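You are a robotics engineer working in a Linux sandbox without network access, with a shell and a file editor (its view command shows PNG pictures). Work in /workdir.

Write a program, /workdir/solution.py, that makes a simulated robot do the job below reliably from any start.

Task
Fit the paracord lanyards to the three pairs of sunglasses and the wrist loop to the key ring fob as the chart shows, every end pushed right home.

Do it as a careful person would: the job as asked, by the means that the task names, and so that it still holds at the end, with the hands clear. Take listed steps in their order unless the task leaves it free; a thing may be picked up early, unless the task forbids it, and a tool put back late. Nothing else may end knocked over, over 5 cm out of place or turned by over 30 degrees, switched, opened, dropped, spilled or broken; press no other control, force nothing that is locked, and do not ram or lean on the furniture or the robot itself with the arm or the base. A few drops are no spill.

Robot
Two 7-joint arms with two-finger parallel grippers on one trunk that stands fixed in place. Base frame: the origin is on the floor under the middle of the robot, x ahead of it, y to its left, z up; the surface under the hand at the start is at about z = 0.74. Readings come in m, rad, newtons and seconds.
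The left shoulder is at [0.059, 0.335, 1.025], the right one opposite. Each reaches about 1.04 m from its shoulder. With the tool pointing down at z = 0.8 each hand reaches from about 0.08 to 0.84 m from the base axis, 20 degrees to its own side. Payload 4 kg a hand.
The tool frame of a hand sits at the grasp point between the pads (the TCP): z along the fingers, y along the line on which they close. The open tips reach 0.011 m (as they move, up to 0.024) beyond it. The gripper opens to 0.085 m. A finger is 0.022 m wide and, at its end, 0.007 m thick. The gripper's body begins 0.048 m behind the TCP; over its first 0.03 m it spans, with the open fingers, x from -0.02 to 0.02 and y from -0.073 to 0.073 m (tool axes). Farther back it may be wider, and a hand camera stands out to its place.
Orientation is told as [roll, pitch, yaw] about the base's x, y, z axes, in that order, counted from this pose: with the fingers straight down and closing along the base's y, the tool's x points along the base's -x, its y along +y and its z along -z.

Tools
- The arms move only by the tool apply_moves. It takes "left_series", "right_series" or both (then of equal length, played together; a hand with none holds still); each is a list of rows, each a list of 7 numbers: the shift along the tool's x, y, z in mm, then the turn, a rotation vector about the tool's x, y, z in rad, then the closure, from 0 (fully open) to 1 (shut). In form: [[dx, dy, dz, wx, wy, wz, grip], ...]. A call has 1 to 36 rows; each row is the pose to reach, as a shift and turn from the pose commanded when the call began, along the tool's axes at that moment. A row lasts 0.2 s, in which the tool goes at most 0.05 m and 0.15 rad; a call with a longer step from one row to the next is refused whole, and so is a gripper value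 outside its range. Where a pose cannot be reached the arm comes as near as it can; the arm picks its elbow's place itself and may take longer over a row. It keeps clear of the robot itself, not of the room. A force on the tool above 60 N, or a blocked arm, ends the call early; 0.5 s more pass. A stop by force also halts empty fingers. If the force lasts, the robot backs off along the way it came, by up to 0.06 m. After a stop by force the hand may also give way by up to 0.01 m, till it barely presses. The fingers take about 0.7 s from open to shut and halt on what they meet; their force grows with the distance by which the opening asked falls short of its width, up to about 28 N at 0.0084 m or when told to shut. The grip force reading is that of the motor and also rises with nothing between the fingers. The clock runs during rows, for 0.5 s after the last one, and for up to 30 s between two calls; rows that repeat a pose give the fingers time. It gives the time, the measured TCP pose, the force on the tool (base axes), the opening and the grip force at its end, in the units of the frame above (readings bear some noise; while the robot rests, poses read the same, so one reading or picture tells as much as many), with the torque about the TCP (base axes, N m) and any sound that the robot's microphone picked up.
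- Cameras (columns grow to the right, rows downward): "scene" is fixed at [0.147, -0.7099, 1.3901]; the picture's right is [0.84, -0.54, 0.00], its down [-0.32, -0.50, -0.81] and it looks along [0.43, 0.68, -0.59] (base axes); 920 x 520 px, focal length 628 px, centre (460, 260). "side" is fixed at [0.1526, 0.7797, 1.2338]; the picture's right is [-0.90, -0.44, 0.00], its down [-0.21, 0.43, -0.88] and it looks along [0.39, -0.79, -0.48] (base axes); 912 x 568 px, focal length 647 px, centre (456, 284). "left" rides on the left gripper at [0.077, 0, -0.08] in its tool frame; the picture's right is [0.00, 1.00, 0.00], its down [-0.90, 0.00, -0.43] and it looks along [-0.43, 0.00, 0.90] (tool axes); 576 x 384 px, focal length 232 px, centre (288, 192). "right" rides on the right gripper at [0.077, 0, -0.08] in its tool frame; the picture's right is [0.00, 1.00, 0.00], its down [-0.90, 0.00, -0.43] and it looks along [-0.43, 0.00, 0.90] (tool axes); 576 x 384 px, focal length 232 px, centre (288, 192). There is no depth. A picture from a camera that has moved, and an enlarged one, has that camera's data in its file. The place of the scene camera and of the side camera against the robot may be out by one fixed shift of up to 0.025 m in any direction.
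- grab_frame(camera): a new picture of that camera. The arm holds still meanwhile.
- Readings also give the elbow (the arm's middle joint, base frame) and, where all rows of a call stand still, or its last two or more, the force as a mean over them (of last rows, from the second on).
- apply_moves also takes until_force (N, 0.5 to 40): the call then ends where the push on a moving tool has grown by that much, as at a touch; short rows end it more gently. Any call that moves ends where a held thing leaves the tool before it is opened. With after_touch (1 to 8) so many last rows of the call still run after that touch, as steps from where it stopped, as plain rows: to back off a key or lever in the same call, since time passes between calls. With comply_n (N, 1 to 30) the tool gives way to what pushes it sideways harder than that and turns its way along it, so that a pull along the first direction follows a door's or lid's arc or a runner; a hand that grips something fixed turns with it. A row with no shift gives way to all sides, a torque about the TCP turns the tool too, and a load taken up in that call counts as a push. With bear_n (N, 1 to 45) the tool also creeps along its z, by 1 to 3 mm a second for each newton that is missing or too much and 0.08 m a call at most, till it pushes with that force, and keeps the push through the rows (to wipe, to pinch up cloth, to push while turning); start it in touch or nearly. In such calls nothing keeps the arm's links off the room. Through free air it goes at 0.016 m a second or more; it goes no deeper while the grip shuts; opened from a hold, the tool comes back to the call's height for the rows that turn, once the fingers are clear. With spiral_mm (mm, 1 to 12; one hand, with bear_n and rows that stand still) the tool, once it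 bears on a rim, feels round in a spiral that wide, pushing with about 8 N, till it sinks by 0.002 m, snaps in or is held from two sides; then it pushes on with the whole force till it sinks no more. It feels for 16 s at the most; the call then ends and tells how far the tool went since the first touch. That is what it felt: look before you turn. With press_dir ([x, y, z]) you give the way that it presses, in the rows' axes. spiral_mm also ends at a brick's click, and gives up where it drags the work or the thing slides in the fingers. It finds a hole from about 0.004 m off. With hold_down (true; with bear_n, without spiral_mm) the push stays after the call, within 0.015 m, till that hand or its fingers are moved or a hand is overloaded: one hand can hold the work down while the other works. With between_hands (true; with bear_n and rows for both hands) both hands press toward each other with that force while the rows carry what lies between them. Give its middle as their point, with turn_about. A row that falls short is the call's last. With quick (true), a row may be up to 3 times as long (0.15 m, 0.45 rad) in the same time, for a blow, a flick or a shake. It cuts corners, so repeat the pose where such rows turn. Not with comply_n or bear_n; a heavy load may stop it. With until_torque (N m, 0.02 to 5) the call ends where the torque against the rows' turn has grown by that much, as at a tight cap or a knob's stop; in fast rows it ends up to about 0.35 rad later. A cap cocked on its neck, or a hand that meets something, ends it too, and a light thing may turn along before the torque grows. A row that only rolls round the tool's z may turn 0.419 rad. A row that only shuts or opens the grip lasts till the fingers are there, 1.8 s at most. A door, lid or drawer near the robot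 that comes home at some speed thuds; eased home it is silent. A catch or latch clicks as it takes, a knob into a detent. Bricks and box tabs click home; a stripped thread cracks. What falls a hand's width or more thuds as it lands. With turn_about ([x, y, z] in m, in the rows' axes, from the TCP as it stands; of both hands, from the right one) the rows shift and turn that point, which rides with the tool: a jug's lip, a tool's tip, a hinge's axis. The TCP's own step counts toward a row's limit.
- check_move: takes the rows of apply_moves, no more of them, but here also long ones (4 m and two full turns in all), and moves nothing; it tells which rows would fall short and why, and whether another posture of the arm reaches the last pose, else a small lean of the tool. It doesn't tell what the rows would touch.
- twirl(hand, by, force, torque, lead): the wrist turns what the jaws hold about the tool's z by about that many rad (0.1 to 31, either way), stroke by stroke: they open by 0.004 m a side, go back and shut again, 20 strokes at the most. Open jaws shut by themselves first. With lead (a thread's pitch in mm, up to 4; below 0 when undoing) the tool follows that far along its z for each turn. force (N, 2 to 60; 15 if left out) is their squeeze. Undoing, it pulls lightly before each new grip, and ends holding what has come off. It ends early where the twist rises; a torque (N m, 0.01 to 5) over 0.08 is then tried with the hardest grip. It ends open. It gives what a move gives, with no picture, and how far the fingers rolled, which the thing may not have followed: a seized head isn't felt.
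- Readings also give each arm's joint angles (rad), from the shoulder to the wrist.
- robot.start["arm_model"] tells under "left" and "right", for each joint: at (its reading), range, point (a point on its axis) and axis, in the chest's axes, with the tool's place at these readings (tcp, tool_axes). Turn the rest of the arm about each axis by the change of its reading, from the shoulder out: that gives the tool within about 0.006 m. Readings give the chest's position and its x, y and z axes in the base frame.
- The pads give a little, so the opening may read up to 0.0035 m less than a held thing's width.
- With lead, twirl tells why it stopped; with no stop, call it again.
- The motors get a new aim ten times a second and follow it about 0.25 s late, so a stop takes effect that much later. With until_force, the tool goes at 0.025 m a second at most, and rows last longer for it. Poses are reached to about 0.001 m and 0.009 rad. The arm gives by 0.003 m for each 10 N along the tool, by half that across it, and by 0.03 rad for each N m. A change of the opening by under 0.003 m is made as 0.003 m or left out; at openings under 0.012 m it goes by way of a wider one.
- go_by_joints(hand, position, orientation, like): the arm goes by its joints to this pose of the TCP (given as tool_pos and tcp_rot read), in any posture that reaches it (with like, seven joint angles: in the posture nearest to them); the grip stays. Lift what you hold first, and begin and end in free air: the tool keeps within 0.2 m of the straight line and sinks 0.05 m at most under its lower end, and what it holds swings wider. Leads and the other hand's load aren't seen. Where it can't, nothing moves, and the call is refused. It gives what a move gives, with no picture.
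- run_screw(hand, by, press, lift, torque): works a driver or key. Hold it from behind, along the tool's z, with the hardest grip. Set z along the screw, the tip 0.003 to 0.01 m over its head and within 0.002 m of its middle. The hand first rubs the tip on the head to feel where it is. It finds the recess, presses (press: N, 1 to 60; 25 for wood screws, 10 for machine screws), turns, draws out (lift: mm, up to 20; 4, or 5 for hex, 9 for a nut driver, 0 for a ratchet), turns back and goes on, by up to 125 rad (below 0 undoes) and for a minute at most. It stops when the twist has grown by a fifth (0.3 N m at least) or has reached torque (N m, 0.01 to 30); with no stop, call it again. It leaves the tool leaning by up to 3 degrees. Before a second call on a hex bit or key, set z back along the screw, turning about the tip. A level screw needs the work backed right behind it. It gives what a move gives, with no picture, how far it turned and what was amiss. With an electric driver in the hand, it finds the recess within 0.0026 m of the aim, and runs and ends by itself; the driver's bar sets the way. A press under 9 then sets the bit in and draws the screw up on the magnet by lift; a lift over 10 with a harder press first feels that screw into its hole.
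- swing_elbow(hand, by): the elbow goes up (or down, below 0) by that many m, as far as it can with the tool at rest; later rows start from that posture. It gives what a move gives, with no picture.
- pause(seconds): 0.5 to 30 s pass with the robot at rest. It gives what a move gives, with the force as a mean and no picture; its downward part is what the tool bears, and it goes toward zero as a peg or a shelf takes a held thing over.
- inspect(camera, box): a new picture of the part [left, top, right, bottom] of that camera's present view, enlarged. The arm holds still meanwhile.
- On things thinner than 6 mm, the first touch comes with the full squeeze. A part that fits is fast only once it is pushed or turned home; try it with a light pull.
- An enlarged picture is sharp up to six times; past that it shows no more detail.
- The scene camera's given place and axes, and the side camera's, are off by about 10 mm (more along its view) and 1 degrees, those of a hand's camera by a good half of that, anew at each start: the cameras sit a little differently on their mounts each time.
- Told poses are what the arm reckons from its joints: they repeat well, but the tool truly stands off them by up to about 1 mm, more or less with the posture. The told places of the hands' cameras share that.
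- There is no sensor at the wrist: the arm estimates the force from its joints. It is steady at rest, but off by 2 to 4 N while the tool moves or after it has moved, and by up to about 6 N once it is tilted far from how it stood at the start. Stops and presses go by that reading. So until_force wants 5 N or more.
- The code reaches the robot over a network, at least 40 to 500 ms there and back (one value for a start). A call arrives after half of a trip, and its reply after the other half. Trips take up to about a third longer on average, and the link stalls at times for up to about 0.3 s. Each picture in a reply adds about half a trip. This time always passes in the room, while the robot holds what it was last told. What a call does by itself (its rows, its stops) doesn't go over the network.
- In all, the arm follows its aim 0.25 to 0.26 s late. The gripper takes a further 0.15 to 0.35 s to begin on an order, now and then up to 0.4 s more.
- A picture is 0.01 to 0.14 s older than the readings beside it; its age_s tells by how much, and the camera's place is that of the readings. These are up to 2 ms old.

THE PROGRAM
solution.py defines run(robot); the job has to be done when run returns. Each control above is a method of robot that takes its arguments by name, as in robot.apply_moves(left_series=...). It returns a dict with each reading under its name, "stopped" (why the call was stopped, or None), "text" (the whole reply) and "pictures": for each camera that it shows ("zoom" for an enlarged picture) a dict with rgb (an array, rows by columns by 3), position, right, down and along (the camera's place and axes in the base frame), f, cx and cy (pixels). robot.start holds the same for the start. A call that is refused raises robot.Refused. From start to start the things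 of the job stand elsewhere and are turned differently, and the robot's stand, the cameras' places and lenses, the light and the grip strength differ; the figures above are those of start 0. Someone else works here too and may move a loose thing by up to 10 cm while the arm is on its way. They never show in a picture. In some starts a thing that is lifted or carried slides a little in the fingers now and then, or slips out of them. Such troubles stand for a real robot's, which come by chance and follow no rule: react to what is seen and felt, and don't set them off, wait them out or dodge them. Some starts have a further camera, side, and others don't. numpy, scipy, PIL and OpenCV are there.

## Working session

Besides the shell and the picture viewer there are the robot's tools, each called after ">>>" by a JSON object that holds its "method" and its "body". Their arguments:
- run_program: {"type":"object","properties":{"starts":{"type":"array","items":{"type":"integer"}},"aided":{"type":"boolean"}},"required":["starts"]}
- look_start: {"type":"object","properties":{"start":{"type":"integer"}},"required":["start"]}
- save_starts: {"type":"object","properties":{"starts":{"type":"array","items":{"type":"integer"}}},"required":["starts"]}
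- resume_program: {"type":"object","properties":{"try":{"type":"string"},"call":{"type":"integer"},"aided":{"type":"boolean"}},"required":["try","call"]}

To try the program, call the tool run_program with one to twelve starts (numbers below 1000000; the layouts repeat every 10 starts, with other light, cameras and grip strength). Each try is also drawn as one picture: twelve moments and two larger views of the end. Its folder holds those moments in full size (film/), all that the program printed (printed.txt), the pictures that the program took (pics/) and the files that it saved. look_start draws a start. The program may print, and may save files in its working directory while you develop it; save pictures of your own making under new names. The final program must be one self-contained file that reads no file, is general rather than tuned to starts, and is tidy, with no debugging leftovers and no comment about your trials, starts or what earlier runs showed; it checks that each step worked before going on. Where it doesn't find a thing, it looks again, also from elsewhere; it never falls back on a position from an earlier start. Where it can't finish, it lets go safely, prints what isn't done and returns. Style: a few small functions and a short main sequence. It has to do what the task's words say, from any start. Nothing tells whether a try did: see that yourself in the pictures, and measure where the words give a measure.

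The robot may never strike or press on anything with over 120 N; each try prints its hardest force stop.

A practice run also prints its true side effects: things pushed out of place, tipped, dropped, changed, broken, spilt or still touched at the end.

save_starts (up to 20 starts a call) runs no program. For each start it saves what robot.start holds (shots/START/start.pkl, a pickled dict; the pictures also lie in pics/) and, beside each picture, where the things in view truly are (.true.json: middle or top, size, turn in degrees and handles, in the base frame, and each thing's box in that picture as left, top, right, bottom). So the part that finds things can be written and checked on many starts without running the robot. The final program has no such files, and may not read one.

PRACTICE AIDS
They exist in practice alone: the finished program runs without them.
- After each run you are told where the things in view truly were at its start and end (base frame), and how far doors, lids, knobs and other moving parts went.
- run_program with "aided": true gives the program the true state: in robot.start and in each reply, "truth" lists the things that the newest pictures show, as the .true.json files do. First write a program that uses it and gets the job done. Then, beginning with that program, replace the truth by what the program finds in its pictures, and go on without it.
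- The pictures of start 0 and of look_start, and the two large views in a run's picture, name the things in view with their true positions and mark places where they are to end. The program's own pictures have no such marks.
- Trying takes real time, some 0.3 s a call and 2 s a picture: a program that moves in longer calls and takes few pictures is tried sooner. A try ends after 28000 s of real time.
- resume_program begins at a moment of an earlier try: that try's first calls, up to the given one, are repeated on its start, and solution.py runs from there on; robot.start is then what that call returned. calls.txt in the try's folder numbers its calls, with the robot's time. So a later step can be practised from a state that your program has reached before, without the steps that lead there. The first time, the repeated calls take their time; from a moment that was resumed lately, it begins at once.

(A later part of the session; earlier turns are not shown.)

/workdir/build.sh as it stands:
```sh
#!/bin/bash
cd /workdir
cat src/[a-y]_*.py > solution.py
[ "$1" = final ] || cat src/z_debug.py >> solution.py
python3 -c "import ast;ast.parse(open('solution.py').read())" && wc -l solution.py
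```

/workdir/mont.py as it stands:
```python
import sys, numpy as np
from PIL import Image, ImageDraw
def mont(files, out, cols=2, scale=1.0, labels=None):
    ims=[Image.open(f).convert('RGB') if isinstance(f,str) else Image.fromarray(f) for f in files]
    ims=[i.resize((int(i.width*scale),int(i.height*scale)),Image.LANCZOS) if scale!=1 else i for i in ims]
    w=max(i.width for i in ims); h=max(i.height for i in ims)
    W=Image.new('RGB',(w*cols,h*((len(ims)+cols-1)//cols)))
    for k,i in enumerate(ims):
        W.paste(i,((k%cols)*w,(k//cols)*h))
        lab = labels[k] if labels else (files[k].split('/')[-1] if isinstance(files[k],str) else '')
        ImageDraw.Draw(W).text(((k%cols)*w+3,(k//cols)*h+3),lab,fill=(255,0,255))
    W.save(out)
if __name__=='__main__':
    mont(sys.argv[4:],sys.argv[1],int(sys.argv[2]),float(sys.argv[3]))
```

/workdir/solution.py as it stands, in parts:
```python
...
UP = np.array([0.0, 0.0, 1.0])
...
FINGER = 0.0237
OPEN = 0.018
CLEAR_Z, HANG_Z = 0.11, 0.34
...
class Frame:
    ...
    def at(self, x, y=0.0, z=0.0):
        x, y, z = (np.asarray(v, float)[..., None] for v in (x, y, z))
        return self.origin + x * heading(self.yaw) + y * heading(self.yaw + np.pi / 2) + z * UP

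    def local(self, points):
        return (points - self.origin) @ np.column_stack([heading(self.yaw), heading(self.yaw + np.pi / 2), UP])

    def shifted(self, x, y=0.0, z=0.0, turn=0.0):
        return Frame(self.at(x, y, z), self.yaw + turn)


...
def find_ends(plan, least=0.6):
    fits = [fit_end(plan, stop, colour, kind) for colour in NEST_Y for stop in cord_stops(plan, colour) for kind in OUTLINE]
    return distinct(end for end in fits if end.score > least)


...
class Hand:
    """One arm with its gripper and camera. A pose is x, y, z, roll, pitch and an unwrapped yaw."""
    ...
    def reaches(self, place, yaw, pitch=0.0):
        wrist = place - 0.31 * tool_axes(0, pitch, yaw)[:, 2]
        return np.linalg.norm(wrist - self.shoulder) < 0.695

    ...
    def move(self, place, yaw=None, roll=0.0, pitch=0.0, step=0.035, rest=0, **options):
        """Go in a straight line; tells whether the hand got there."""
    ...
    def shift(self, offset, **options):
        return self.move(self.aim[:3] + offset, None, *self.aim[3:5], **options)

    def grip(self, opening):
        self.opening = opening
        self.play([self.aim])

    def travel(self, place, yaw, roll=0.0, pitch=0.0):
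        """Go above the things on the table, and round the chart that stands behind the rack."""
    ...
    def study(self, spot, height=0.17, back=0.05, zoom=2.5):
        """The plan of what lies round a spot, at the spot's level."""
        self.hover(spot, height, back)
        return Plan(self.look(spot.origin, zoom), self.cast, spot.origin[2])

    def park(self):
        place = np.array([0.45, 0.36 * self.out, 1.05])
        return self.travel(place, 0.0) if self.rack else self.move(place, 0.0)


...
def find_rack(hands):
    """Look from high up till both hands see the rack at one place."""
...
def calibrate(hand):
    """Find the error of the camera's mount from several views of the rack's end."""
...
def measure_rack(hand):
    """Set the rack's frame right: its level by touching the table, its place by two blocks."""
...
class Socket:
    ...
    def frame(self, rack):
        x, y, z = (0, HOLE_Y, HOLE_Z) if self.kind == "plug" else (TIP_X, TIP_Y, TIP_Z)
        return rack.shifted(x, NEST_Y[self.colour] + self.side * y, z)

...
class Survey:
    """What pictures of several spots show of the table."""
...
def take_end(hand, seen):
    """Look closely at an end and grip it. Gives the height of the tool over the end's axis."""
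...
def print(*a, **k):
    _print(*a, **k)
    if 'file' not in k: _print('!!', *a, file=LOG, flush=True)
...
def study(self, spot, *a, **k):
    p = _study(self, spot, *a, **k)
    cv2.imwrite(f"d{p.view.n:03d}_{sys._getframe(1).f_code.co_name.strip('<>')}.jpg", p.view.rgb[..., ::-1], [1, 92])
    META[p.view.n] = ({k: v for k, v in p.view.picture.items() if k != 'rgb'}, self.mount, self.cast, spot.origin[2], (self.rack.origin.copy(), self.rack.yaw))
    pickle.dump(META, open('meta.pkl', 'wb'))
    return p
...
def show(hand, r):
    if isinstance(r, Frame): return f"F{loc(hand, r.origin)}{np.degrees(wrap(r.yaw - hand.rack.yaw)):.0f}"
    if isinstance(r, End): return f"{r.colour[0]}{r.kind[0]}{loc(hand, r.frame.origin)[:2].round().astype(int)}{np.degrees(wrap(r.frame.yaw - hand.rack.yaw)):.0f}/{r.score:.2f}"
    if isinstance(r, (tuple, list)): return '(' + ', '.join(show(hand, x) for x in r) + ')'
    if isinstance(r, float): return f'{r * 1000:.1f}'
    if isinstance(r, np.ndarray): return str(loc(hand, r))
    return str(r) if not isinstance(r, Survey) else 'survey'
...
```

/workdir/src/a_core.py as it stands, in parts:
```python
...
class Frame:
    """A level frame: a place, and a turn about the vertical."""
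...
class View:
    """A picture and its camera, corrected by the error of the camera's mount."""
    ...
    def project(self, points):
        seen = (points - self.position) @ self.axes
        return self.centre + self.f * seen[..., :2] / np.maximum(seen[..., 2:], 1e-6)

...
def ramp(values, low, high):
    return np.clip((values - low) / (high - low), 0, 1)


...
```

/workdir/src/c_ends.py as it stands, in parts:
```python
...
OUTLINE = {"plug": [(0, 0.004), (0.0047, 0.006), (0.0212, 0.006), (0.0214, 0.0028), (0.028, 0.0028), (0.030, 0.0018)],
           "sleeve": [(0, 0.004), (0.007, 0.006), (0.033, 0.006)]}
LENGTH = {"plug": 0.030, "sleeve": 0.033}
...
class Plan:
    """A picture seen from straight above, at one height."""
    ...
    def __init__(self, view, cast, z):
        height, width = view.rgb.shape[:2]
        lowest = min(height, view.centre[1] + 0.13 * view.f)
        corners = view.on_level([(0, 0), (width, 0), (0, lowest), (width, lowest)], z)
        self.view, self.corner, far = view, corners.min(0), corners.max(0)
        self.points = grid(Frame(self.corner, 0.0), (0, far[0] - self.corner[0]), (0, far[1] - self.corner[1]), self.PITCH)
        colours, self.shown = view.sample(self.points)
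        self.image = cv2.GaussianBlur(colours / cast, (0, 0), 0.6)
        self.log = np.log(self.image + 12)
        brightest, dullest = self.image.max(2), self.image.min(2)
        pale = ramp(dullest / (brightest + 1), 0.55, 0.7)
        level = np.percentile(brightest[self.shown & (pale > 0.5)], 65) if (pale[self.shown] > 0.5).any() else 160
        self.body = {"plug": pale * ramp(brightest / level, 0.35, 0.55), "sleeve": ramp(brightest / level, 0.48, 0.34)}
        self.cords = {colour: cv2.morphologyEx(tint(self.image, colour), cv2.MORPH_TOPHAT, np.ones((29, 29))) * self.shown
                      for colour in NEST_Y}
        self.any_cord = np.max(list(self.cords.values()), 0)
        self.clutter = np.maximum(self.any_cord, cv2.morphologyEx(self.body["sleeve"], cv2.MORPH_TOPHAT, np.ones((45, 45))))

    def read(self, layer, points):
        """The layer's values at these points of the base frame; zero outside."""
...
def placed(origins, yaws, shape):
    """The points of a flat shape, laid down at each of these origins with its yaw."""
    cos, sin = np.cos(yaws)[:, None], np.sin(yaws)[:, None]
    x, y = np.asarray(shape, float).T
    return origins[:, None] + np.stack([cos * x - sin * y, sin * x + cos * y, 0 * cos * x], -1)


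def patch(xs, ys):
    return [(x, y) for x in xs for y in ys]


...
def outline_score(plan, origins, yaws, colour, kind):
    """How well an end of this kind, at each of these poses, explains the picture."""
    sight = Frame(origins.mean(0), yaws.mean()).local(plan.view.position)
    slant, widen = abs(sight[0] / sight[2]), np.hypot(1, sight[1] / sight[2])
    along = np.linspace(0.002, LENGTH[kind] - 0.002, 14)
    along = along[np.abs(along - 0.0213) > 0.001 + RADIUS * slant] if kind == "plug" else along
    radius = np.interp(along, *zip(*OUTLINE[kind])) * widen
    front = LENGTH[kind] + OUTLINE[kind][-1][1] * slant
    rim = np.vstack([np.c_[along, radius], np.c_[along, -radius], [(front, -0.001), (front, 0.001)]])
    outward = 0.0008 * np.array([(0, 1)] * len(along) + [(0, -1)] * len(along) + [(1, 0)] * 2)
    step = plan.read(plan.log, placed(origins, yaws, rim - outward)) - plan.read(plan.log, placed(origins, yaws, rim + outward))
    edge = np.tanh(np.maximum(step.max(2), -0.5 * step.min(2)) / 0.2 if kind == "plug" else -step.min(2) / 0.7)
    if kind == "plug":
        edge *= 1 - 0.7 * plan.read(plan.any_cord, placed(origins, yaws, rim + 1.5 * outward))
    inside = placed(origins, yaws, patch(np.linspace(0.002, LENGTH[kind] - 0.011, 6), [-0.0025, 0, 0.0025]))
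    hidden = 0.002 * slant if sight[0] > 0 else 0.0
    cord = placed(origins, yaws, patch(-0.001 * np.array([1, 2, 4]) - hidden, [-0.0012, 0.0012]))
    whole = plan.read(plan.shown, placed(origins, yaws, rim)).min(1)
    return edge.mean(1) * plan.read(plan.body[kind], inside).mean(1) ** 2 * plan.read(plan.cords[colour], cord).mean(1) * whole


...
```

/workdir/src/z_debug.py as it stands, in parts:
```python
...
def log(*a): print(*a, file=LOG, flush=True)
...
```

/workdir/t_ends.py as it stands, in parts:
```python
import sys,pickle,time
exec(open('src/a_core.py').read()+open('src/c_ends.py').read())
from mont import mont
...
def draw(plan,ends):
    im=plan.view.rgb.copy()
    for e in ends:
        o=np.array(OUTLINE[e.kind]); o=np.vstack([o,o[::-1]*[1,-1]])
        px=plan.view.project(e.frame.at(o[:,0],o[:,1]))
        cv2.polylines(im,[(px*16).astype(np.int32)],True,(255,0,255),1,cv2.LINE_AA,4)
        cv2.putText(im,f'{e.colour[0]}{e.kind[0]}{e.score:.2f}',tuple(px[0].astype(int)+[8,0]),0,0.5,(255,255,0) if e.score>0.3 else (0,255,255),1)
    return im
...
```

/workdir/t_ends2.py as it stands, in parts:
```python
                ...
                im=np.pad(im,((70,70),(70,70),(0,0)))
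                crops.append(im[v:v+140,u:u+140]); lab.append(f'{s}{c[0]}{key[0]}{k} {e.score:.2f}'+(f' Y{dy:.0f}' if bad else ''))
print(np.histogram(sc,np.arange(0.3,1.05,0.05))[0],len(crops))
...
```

```bash
cd /workdir/runs/010_start2 && head -60 log.txt | cut -c1-260; ls *.jpg | head -20; python3 ../../mont.py ../../v/m.png 3 0.8 $(ls d*listcomp*.jpg d*init*.jpg 2>/dev/null | sed -n '5p;11p;17p;23p') end_scene.jpg ../010_start6/end_scene.jpg
```

```text
c8 > calibrate ()
mount [-0.3 -4.5  3.5 -5.4  4.9 -6.1] rack [525.  10. 740.] 0.0
c20 > measure_rack ()
survey [23] op[-25 236]179/0.88c0.01
   c25 t49 move l [-80.2  79.7  24.3] err [  0.2   0.3 -24.3] yaw0.00 w18.0 F [-0.6 -2.   1. ] NOT OK q=[ 0.2  0.8 -0.5  1.8  0.6  0.7  2. ] stopped in row 22 (left hand): the force on the tool changed by as much as was asked; the commanded pose now lies on th
c25 > see_block (blue)
c28 < see_block F[ 0.3  2.4 28. ]0
c28 > see_block (orange)
c30 < see_block F[  0.4 150.6  28. ]0
mount [-0.3 -4.5  3.5 -5.4  4.9 -6.1] rack [525.3  12.6 740.6] -0.02647088071296217
c30 > fit_first_end ((right blue sleeve, right blue plug))
survey [32, 34, 36] op[-104  382]179/0.99c0.01 bp[-104  343]171/0.97c0.00 bp[-36 261]-179/0.93c0.00 os[164 371]-2/0.88c0.00 op[-25 233]-180/0.87c0.00 bs[162 302]-9/0.87c0.00X
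c36 > see_socket (right blue plug)
c36 > see_block (blue)
c39 < see_block F[-0.5  0.2 28. ]0
c39 < see_socket F[ -0.5 -12.3  20. ]0
c39 > take_end (bp[-36 261]-179/0.93)
   c44 t80 move l [-41.6 259.9  26.3] err [-0.7  0.4 -0.6] yaw3.14 w18.0 F [-1.8 -4.3  2.1] 
   c45 t81 take_e l [-41.8 260.   25.4] err [-0.5  0.3  0.3] yaw3.14 w12.1 F [-2.2 -3.7  1.7] 
c45 < take_end 19.4
c45 > lay_out (F[-90.  187.7   0. ]0, [-42.  -12.3  59.4])
   c46 t83 move l [-42.2 260.3 125.8] err [-0.1  0.  -0.1] yaw3.14 w12.1 F [-0.3 -3.9  0. ] 
   c47 t85 move l [-42.4 260.8 340.3] err [ 0.1 -0.5 -0.3] yaw3.14 w12.1 F [-1.5 -3.7 -1.9] 
   c48 t90 move l [-48.3 202.1 339.7] err [-0.2  0.1  0.3] yaw0.63 w12.1 F [-0.3 -4.  -0.9] 
   c49 t92 move l [-49.9 187.9 339.5] err [-0.1 -0.2  0.5] yaw-0.00 w12.1 F [-2.9 -3.8  0.8] 
   c50 t94 move l [-49.9 187.8 339.8] err [-0.1 -0.1  0.2] yaw-0.00 w12.1 F [-2.9 -3.8  0.7] 
   c51 t96 move l [-49.4 187.8 299.4] err [-0.6 -0.1  0.6] yaw-0.00 w12.1 F [-1.8 -3.6  2.3] 
   c52 t100 move l [-42.3 -12.5  59.2] err [0.3 0.2 0.2] yaw-0.00 w12.1 F [-1.4 -2.7  0. ] 
c52 > push_home (F[-32.  -12.3  39.4]0, plug)
   c53 t102 move l [-32.  -12.5  39.5] err [ 0.   0.2 -0.1] yaw-0.00 w12.1 F [-1.8 -1.5  0.9] 
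   c54 t109 move l [-12.8 -12.3  39.6] err [22.8 -0.1 -0.2] yaw-0.00 w12.1 F [-3.5 -1.5  0.9] NOT OK q=[ 0.5  0.9 -0.2  1.4  0.2  0.9  2.3] heard: snap stopped in row 27 (left hand): the force on the tool changed by as much as was asked; the commanded pose now
c56 < fit_first_end (right blue plug, F[-90.  187.7   0. ]0)
c56 > fit_second_end (right blue sleeve, right blue plug, F[-90.  187.7   0. ]0)
c56 > see_socket (right blue sleeve)
c59 < see_socket F[ -8.6 -55.8  40. ]0
survey [61] op[-26 232]178/0.80c0.00
!! left hand: the right blue sleeve is not in sight
c61 > put_down ()
c63 > fit_second_end (right blue sleeve, right blue plug, F[-90.  187.7   0. ]0)
c63 > see_socket (right blue sleeve)
c65 < see_socket F[ -8.4 -55.9  40. ]0
survey [67] op[-26 232]178/0.82c0.00
!! left hand: the right blue sleeve is not in sight
c67 > put_down ()
c69 > fit_second_end (right blue sleeve, right blue plug, F[-90.  187.7   0. ]0)
c69 > see_socket (right blue sleeve)
c71 < see_socket F[ -8.5 -55.7  40. ]0
survey [73] op[-26 232]179/0.82c0.00
!! left hand: the right blue sleeve is not in sight
c73 > put_down ()
!! Not done: the right blue sleeve is not in sight
c75 > fit_first_end ((left blue plug, left blue sleeve))
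survey [77, 79, 81] op[-104  382]178/0.99c0.00 bp[-103  343]171/0.96c0.00 op[-26 232]179/0.90c0.00 os[164 371]-2/0.88c0.00 bs[162 303]-9/0.87c0.00X bp[-14 -20]-2/0.82c0.09X
c81 > see_socket (left blue plug)
c81 > see_block (blue)
c84 < see_block F[ 0.1 -0.8 28. ]0
c84 < see_socket F[ 0.1 11.7 20. ]0
c84 > take_end (bp[-103  343]171/0.96)
   c89 t162 move l [-107.3  344.    25.2] err [-1.1  0.   0.5] yaw2.97 w18.0 F [-2.3 -3.3  0. ] 
   c90 t163 take_e l [-107.2  344.    25.4] err [-1.2  0.   0.3] yaw2.97 w12.1 F [-2.3 -3.4  0.1] 
d023___init__.jpg
d028_see_block.jpg
d030_see_block.jpg
d032___init__.jpg
d034___init__.jpg
d036___init__.jpg
d039_see_block.jpg
d042_take_end.jpg
d059_see_socket.jpg
d061___init__.jpg
d065_see_socket.jpg
d067___init__.jpg
d071_see_socket.jpg
d073___init__.jpg
d077___init__.jpg
d079___init__.jpg
d081___init__.jpg
d084_see_block.jpg
d087_take_end.jpg
d104_see_socket.jpg
```

View /workdir/v/m.png

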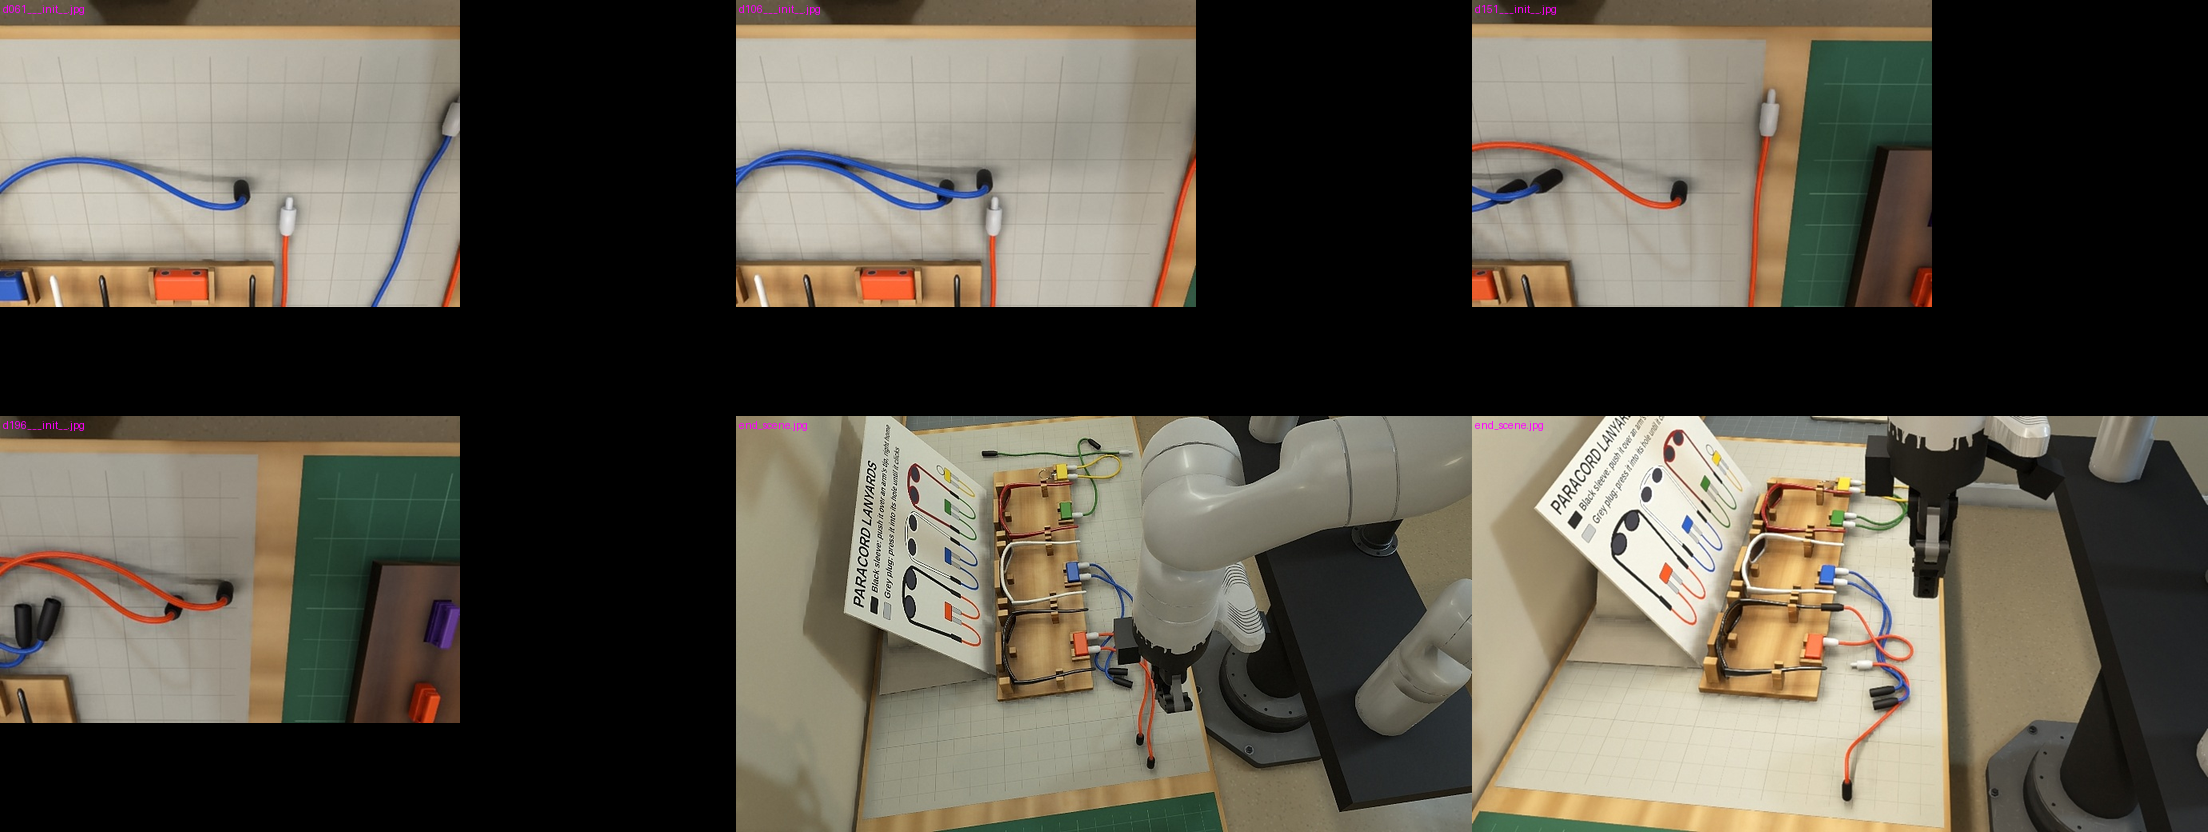

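```bash
cd /workdir && cat > x_lay.py <<'E'
def lay(hand, y0, variant, place):
    rack=hand.rack; o=hand.out
    x, y, _ = rack.local(hand.aim[:3])
    hand.shift(0.1 * UP)
    while not hand.reaches(rack.at(x, y, HANG_Z), 0.0): x -= 0.01
    hand.move(rack.at(x, y, HANG_Z))
    hand.travel(rack.at(-0.05, y0+o*variant[0][0], HANG_Z), rack.yaw)
    hand.shift(0 * UP, rest=5)
    for d,h in variant: hand.move(rack.at(-0.05,y0+o*d,h),step=0.02)
    hand.move(place, step=0.015)
V=[[(0.24,0.31),(0.10,0.27),(0.0,0.19)],
   [(0.20,0.31),(0.08,0.28),(0.0,0.23)],
   [(0.20,0.31),(0.08,0.28),(-0.04,0.19),(-0.06,0.10)],
   [(0.16,0.31),(0.04,0.28),(-0.08,0.19),(-0.11,0.10)],
   [(0.28,0.31),(0.14,0.27),(0.04,0.19),(0.0,0.10)],
   [(0.14,0.31),(0.05,0.29),(-0.02,0.25),(-0.02,0.10)]]
def run(robot):
    hands = [Hand(robot, "left"), Hand(robot, "right")]
    for hand in hands: hand.park()
    hand=hands[0]; hand.rack=find_rack(hands)[0]
    calibrate(hand); measure_rack(hand); rack=hand.rack
    sv=Survey(hand,[rack.shifted(-0.08,0.32)])
    end=min([e for e in sv.ends if e.colour=='blue' and e.kind=='plug'],key=lambda e:e.frame.origin[1])
    y0=-0.0125
    for k,v in enumerate(V):
        take_end(hand,end)
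        lay(hand,y0,v,rack.at(-0.045,y0,0.04))
        cv2.imwrite(f'side{k}.jpg',robot.grab_frame(camera='scene')['pictures']['scene']['rgb'][...,::-1])
        hand.move(rack.at(-0.045,y0,FINGER+0.002),step=0.005)
        hand.grip(OPEN); hand.shift(0.04*UP)
        p=hand.study(rack.shifted(-0.08,0.12,0.006),0.30,zoom=1.6)
        cv2.imwrite(f'lay{k}.jpg',p.view.rgb[...,::-1])
        ends=find_ends(p)
        print(k,[show(hand,e) for e in ends if e.colour=='blue'])
        end=min([e for e in ends if e.colour=='blue' and e.kind=='plug'],key=lambda e:e.frame.origin[1])
E
./build.sh; cat x_lay.py >> solution.py; grep -n -A12 "fit_first_end ((right yellow" runs/010_start2/log.txt | cut -c1-200 | head -3; grep -A14 "fit_second_end (left yellow" runs/010_start2/log.txt runs/010_start6/log.txt -h | grep survey; grep -A22 "> seat_fob" runs/010_start6/log.txt | head -24 | cut -c1-200; grep -B8 "did not snap" runs/010_start6/log.txt | cut -c1-220
```

```text
838 solution.py
c240 > seat_fob ()
c240 > see_block (yellow)
c242 < see_block F[  31.1 -253.8   28. ]-2
   c244 t402 move r [  42.5 -254.    47. ] err [-0.4 -0.1 -0.3] yaw-1.60 w32.0 F [ 0.2 -0.7  0.2] 
   c245 t403 seat_f r [  42.7 -254.    47.9] err [-0.6 -0.1 -1.2] yaw-1.60 w22.1 F [ 0.8 -0.8  2.6] 
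   c246 t404 move r [  42.3 -254.3   64.6] err [-0.2  0.2  0.1] yaw-1.60 w22.1 F [-0.7 -0.3  0.9] 
   c247 t406 move r [  11.8 -254.2   64.7] err [-0.8  0.2 -0. ] yaw-1.57 w22.1 F [-0.9 -0.2  0. ] 
   c248 t411 move r [  11.6 -254.1   49.4] err [-0.6  0.1 -6.7] yaw-1.57 w22.1 F [-0.5  0.3  1.5] NOT OK q=[ 0.2  0.8 -0.2  1.5  0.2  0.8  1.2] stopped in row 22 (right hand): the force on the tool ch
c250 > see_block (yellow)
c253 < see_block F[  -1.1 -253.5   28. ]-0
c253 < seat_fob F[  -1.1 -253.5   28. ]-0
c253 > fit_first_end ((left green sleeve, left green plug))
survey [255, 257, 259] gp[ -33 -370]-177/0.92c0.00 yp[ 185 -382]6/0.90c0.00X yp[ -60 -411]-174/0.89c0.00 gp[ -43 -313]159/0.88c0.00 bp[-13  -4]-0/0.86c0.26X
c259 > see_socket (left green plug)
c259 > see_block (green)
c262 < see_block F[  -0.  -147.7   28. ]0
c262 < see_socket F[  -0.  -135.2   20. ]0
c262 > take_end (gp[ -43 -313]159/0.88)
   c267 t440 move r [ -47.  -311.    25.6] err [-0.3 -0.5  0.1] yaw-3.52 w18.5 F [-0.2  0.4  0.4] 
   c268 t442 take_e r [ -47.  -311.    25.4] err [-0.3 -0.5  0.3] yaw-3.52 w11.9 F [-0.3  0.   0.3] 
c268 < take_end 19.4
c268 > lay_out (F[ -90.  -335.2    0. ]0, [ -41.5 -135.2   59.4])
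   c269 t443 move r [ -47.5 -311.1  125.5] err [ 0.2 -0.4  0.2] yaw-3.52 w11.9 F [-1.   0.6  1.1] 
--
   c188 t314 move l [-39.6 362.4 339.6] err [-10.4  -1.5   0.4] yaw-0.00 w11.9 F [-0.3  2.   1.1] 
   c189 t316 move l [-39.5 362.3 339.7] err [-10.5  -1.4   0.3] yaw-0.00 w11.9 F [-0.4  2.   1.1] 
   c190 t317 move l [-40.6 362.4 298.5] err [-9.4 -1.5  1.5] yaw-0.00 w11.9 F [-1.3  1.4  0.3] 
   c191 t322 move l [-39.4 160.5  58.9] err [-1.8 -0.   0.4] yaw-0.00 w11.9 F [ 0.3  1.4 -0.2] 
c191 > push_home (F[-31.2 160.6  39.3]1, plug)
   c192 t324 move l [-30.1 160.8  38.6] err [-1.1 -0.3  0.7] yaw0.01 w11.9 F [ 0.4  1.4 -0.4] 
   c193 t327 move l [-25.2 160.8  38.3] err [36.   0.1  1. ] yaw0.01 w11.9 F [-2.   1.3  0.7] NOT OK q=[-0.2  0.9 -0.7  1.6  0.7  0.9  2.4] stopped in row 14 (left hand): the force on the tool changed by as much as was a
   c194 t328 move l [-31.3 160.3  40.3] err [ 0.1  0.2 -1. ] yaw0.01 w11.9 F [-0.4  0.8  0.2] 
!! left hand: the plug did not snap home
```

>>> {"method": "run_program", "body": {"starts": [2]}}

```text
start 2: the program crashed; ended at 168 s after 95 calls; force stops 0; side effects: none; picture: runs/011_start2/film.png
truly, at the start (base frame, m): orange lanyard cord middle [0.556, 0.392, 0.743]; orange cord sleeve middle [0.707, 0.383, 0.746], turned -92.0 degrees; orange cord plug middle [0.407, 0.395, 0.746], turned -92.0 degrees; orange lanyard cord middle [0.633, 0.244, 0.743]; orange cord plug middle [0.484, 0.246, 0.746], turned -91.0 degrees; orange cord sleeve middle [0.784, 0.241, 0.746], turned -91.0 degrees; blue lanyard cord middle [0.555, 0.335, 0.743]; blue cord sleeve middle [0.704, 0.313, 0.746], turned -99.0 degrees; blue cord plug middle [0.408, 0.359, 0.746], turned -99.0 degrees; blue lanyard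 cord middle [0.623, 0.275, 0.743]; blue cord plug middle [0.474, 0.274, 0.746], turned -90.0 degrees; blue cord sleeve middle [0.773, 0.275, 0.746], turned -90.0 degrees; green lanyard cord middle [0.599, -0.287, 0.743]; green cord sleeve middle [0.75, -0.294, 0.746], turned -93.0 degrees; green cord plug middle [0.45, -0.279, 0.746], turned -93.0 degrees; green lanyard cord middle [0.541, -0.315, 0.743]
truly, at the end (base frame, m): orange lanyard cord middle [0.556, 0.392, 0.743]; orange cord sleeve middle [0.707, 0.383, 0.746], turned -92.0 degrees; orange cord plug middle [0.407, 0.395, 0.746], turned -92.0 degrees; orange lanyard cord middle [0.633, 0.244, 0.743]; orange cord plug middle [0.484, 0.246, 0.746], turned -91.0 degrees; orange cord sleeve middle [0.784, 0.241, 0.746], turned -91.0 degrees; blue lanyard cord middle [0.555, 0.335, 0.743]; blue cord sleeve middle [0.704, 0.313, 0.746], turned -99.0 degrees; blue cord plug middle [0.408, 0.359, 0.746], turned -99.0 degrees; blue lanyard cord middle [0.437, 0.044, 0.743]; blue cord plug middle [0.492, -0.001, 0.746], turned 91.0 degrees; blue cord sleeve middle [0.458, 0.17, 0.746], turned -23.0 degrees; green lanyard cord middle [0.599, -0.287, 0.743]; green cord sleeve middle [0.75, -0.294, 0.746], turned -93.0 degrees; green cord plug middle [0.45, -0.279, 0.746], turned -93.0 degrees; green lanyard cord middle [0.541, -0.315, 0.743]
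0 ['bs[-66 181]86/0.85', 'bp[-53 -15]2/0.72']
1 ['bp[-49 -13]-0/0.88', 'bs[-69 138]87/0.85']
2 ['bs[-69 141]88/0.85']
Traceback (most recent call last):
  File "solution.py", line 873, in run
    end=min([e for e in ends if e.colour=='blue' and e.kind=='plug'],key=lambda e:e.frame.origin[1])
ValueError: min() iterable argument is empty
```

```bash
cd /workdir/runs/011_start2 && python3 ../../mont.py ../../v/m.png 3 0.9 lay0.jpg lay1.jpg lay2.jpg; sed -n '/c176/,/did not snap/p' ../010_start6/log.txt | cut -c1-200 | head -24; sed -n '181,194p' ../010_start6/calls.txt | cut -c1-200
```

```text
181 299.3 s inspect
182 300.4 s apply_moves
183 303.0 s apply_moves
184 304.2 s apply_moves
185 305.6 s apply_moves
186 307.6 s apply_moves
187 312.1 s apply_moves
188 314.1 s apply_moves
189 315.8 s apply_moves
190 317.0 s apply_moves
191 321.8 s apply_moves
192 323.6 s apply_moves
193 327.1 s apply_moves
194 328.1 s apply_moves
```

View /workdir/v/m.png

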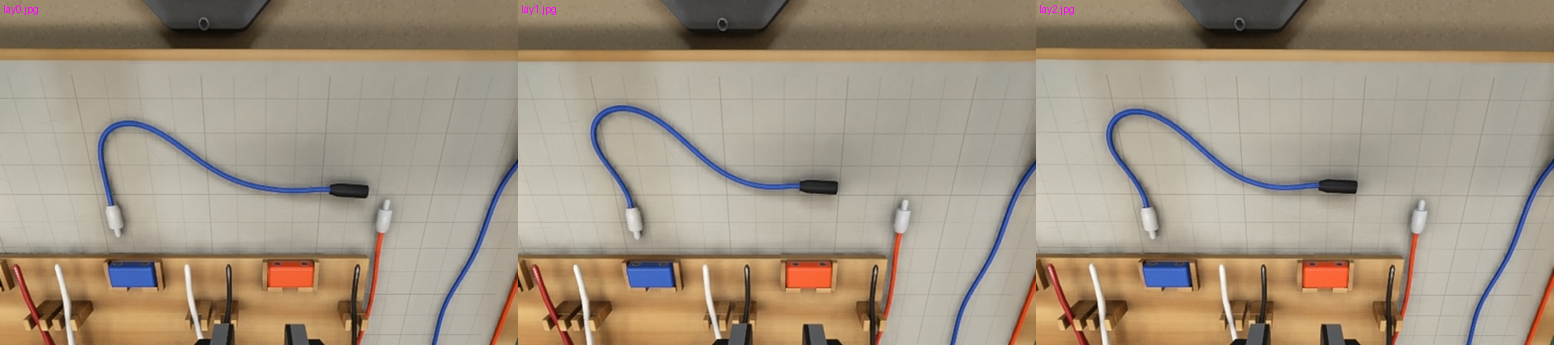

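```bash
cd /workdir/runs/010_start6 && grep -n -B22 "did not snap" log.txt | cut -c1-210 | head -16; ls film; grep survey log.txt | tail -4 | cut -c1-200; python3 ../../mont.py ../../v/m.png 3 0.8 d178*.jpg d181*.jpg $(ls d2[0-9]*init* | head -2) $(ls d3[6-9]*init* | tail -2)
```

```text
128-c168 > fit_first_end ((left orange plug, left orange sleeve))
129-survey [171, 173, 175] bp[-15   8]-4/0.85c0.16X op[-45 339]-180/0.84c0.00 bp[-14 -19]-3/0.80c0.14X
130-c175 > see_socket (left orange plug)
131-c175 > see_block (orange)
132-c178 < see_block F[  0.4 148.4  28. ]1
133-c178 < see_socket F[  0.3 160.9  20. ]1
134-c178 > take_end (op[-45 339]-180/0.84)
135-   c183 t303 move l [-48.6 338.9  25.2] err [-2.2 -0.3  0.5] yaw3.17 w18.2 F [ 0.   0.5 -0.2] 
136-   c184 t304 take_e l [-48.7 338.9  25.3] err [-2.1 -0.3  0.4] yaw3.17 w11.9 F [-0.7  1.5  0.5] 
137-c184 < take_end 19.3
138-c184 > lay_out (F[-90.  360.9   0. ]0, [-41.2 160.5  59.3])
139-   c185 t306 move l [-45.5 339.3 125.7] err [-5.3 -0.7  0. ] yaw3.17 w11.9 F [0.1 1.3 0.2] 
140-   c186 t308 move l [-40.4 340.4 339.9] err [-10.4  -1.9   0.1] yaw3.17 w11.9 F [-0.7  1.5 -0.4] 
141-   c187 t312 move l [-39.2 357.7 339.1] err [-10.9  -1.3   0.9] yaw0.63 w11.9 F [-1.   0.7 -0.8] 
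142-   c188 t314 move l [-39.6 362.4 339.6] err [-10.4  -1.5   0.4] yaw-0.00 w11.9 F [-0.3  2.   1.1] 
143-   c189 t316 move l [-39.5 362.3 339.7] err [-10.5  -1.4   0.3] yaw-0.00 w11.9 F [-0.4  2.   1.1] 
00_0s.png
01_23s.png
02_47s.png
03_91s.png
04_122s.png
05_157s.png
06_201s.png
07_250s.png
08_314s.png
09_437s.png
10_542s.png
11_647s.png
survey [335] yp[ -60 -411]-174/0.90c0.00
survey [341] yp[ -60 -411]-174/0.89c0.00 gp[ -53 -339]-160/0.60c0.75X
survey [345, 347, 349] yp[ -60 -412]-174/0.89c0.00 yp[ 153 -376]-7/0.88c0.00 gp[ -14 -134]1/0.86c0.11X gp[ -14 -160]1/0.86c0.14X bp[-13  -4]1/0.81c0.26X
survey [374] yp[ -88 -424]-30/0.93c0.00 gs[ -56 -312]-120/0.73c0.52X gp[ -77 -294]-75/0.61c0.16X
```

View /workdir/v/m.png

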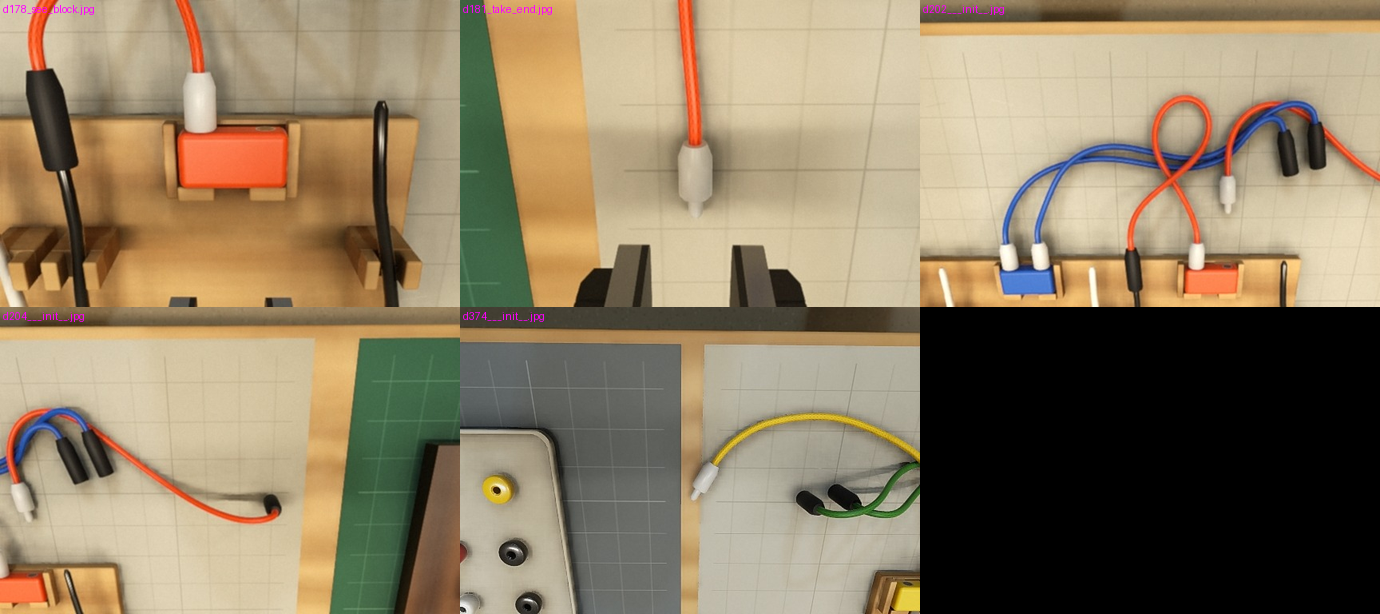

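```bash
cd /workdir && cat > lib.py <<'E'
import glob,pickle,json,sys,time
exec(''.join(open(f).read() for f in sorted(glob.glob('/workdir/src/[a-y]_*.py'))))
from mont import mont
np.set_printoptions(precision=1, suppress=True, linewidth=170)
def load(run,n):
    pic,mount,cast,z,rack=pickle.load(open(f'{run}/meta.pkl','rb'))[n]
    f=glob.glob(f'{run}/d{n:03d}_*')[0]
    pic=dict(pic,rgb=cv2.imread(f)[...,::-1].copy())
    return Plan(View(pic,mount),cast,z),Frame(*rack)
def draw(plan,ends):
    im=plan.view.rgb.copy()
    for e in ends:
        o=np.array(OUTLINE[e.kind]); o=np.vstack([o,o[::-1]*[1,-1]])
        px=plan.view.project(e.frame.at(o[:,0],o[:,1]))
        cv2.polylines(im,[(px*16).astype(np.int32)],True,(255,0,255),1,cv2.LINE_AA,4)
        cv2.putText(im,f'{e.colour[0]}{e.kind[0]}{e.score:.2f}',tuple(px[0].astype(int)+[8,0]),0,0.5,(255,255,0),1)
    return im
def old_plans(keys=('survey','close')):
    M=pickle.load(open('/workdir/v/mounts.pkl','rb'))
    for (s,c),m in M.items():
        D=pickle.load(open(f'/workdir/runs/009_start{s}/data.pkl','rb')); d=D[c]
        for key in keys:
            for k,p in enumerate(d[key]): yield f'{s}{c[0]}{key[0]}{k}',Plan(View(p,m),d['cast'],0.746),[t for t in D['truth'] if 'size' in t]
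E
cat > t_chroma.py <<'E'
from lib import *
rows=[]
for name,plan,tr in old_plans(('survey',)):
    for e in find_ends(plan,0.8):
        if e.kind!='plug': continue
        i=plan.read(plan.log,e.frame.at(np.linspace(.005,.018,6)[:,None],np.linspace(-.003,.003,4)[None])).mean((0,1))
        o=np.median(plan.read(plan.log,e.frame.at(np.linspace(.005,.035,8)[:,None],np.array([-.016,-.012,.012,.016])[None])).reshape(-1,3),0)
        d=i-o; rows.append([d[1],d[0]-d[1],d[2]-d[1]])
rows=np.array(rows)*100
for k in range(3): print(np.percentile(rows[:,k],[0,5,25,50,75,95,100]))
print(len(rows))
E
python3 t_chroma.py; ls runs/010_start6/pics | head -5;  ls runs/010_start6/pics | wc -l
```

```text
[ 8.5 12.2 15.  18.9 21.9 27.9 38.4]
[-12.8 -11.8  -4.5  -2.9  -2.5  -1.9   0.6]
[ 6.1  6.7  8.1  8.9 10.4 22.4 28.1]
59
000_left.json
000_left.png
000_right.json
000_right.png
000_scene.json
200
```

```bash
cd /workdir && python3 - <<'E'
s=open('src/c_ends.py').read()
old=s[s.index('        self.body = {'):s.index('        self.cords = {')]
s=s.replace(old,'''        # A plug may be no brighter than the mat, but its grey is always cooler.
        self.cool = 2.5 * self.log[..., 2] - 1.5 * self.log[..., 0]
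        around = cv2.medianBlur(np.clip(36 * self.cool, 0, 255).astype(np.uint8), 91) / 36
        self.body = {"plug": pale * ramp(self.cool - around, 0.02, 0.14), "sleeve": ramp(brightest / level, 0.48, 0.34)}
''')
old=s[s.index('    step = plan.read(plan.log'):s.index('    inside = placed(origins, yaws, patch(np.linspace(0.002, LENGTH')]
s=s.replace(old,'''    inner, outer = placed(origins, yaws, rim - outward), placed(origins, yaws, rim + outward)
    if kind == "plug":
        edge = np.tanh((plan.read(plan.cool, inner) - plan.read(plan.cool, outer)) / 0.1)
        edge += (0.4 - edge) * plan.read(plan.any_cord, outer)
    else:
        edge = np.tanh((plan.read(plan.log, outer) - plan.read(plan.log, inner)).max(2) / 0.6)
''').replace("outward = 0.0008","outward = 0.001")
open('src/c_ends.py','w').write(s)
E
cat > t_ends3.py <<'E'
from lib import *
lo,hi=float(sys.argv[1]),float(sys.argv[2])
def plans():
    if 'old' in sys.argv: 
        for n,p,t in old_plans(): yield n,p,t
    for run in sys.argv[3:]:
        if run=='old': continue
        for r in glob.glob(f'runs/{run}*'):
            for f in sorted(glob.glob(f'{r}/d*init*')+glob.glob(f'{r}/d*take_end*')):
                n=int(f.split('/')[-1][1:4]); yield f'{r.split("start")[1]}:{n}',load(r,n)[0],[]
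crops=[];lab=[];sc=[];err=[]
for name,plan,tr in plans():
    for e in find_ends(plan,0.25):
        sc.append(e.score)
        for t in tr:
            if t['name']==f'{e.colour} cord {e.kind}' and np.linalg.norm(e.frame.at(LENGTH[e.kind]/2)-t['centre'])<0.006 and e.kind=='plug': err.append((e.frame.local(np.array(t['centre']))[:2]-[0.015,0])*1000)
        if lo<e.score<hi:
            im=draw(plan,[e]); u,v=plan.view.project(e.frame.at(0.012)).astype(int)
            im=np.pad(im,((60,60),(60,60),(0,0)))
            crops.append(im[max(v,0):v+120,max(u,0):u+120]); lab.append(f'{name} {e.score:.2f}')
print(np.histogram(sc,np.arange(0.25,1.05,0.05))[0],len(crops))
if err: print(np.mean(err,0),np.std(err,0))
o=np.argsort([l[-4:] for l in lab])[::max(1,len(lab)//60+1)]
mont([crops[i] for i in o],'v/m.png',cols=10,scale=1.1,labels=[lab[i] for i in o])
E
time python3 t_ends3.py 0.3 0.75 old 010
```

```text
[  8   9   6   4   3   6   4  13  14  19  19  21  28  45 168] 78
[ 0.6 -0.2] [1.  0.7]
real	0m30.931s
user	0m30.397s
sys	0m0.860s
```

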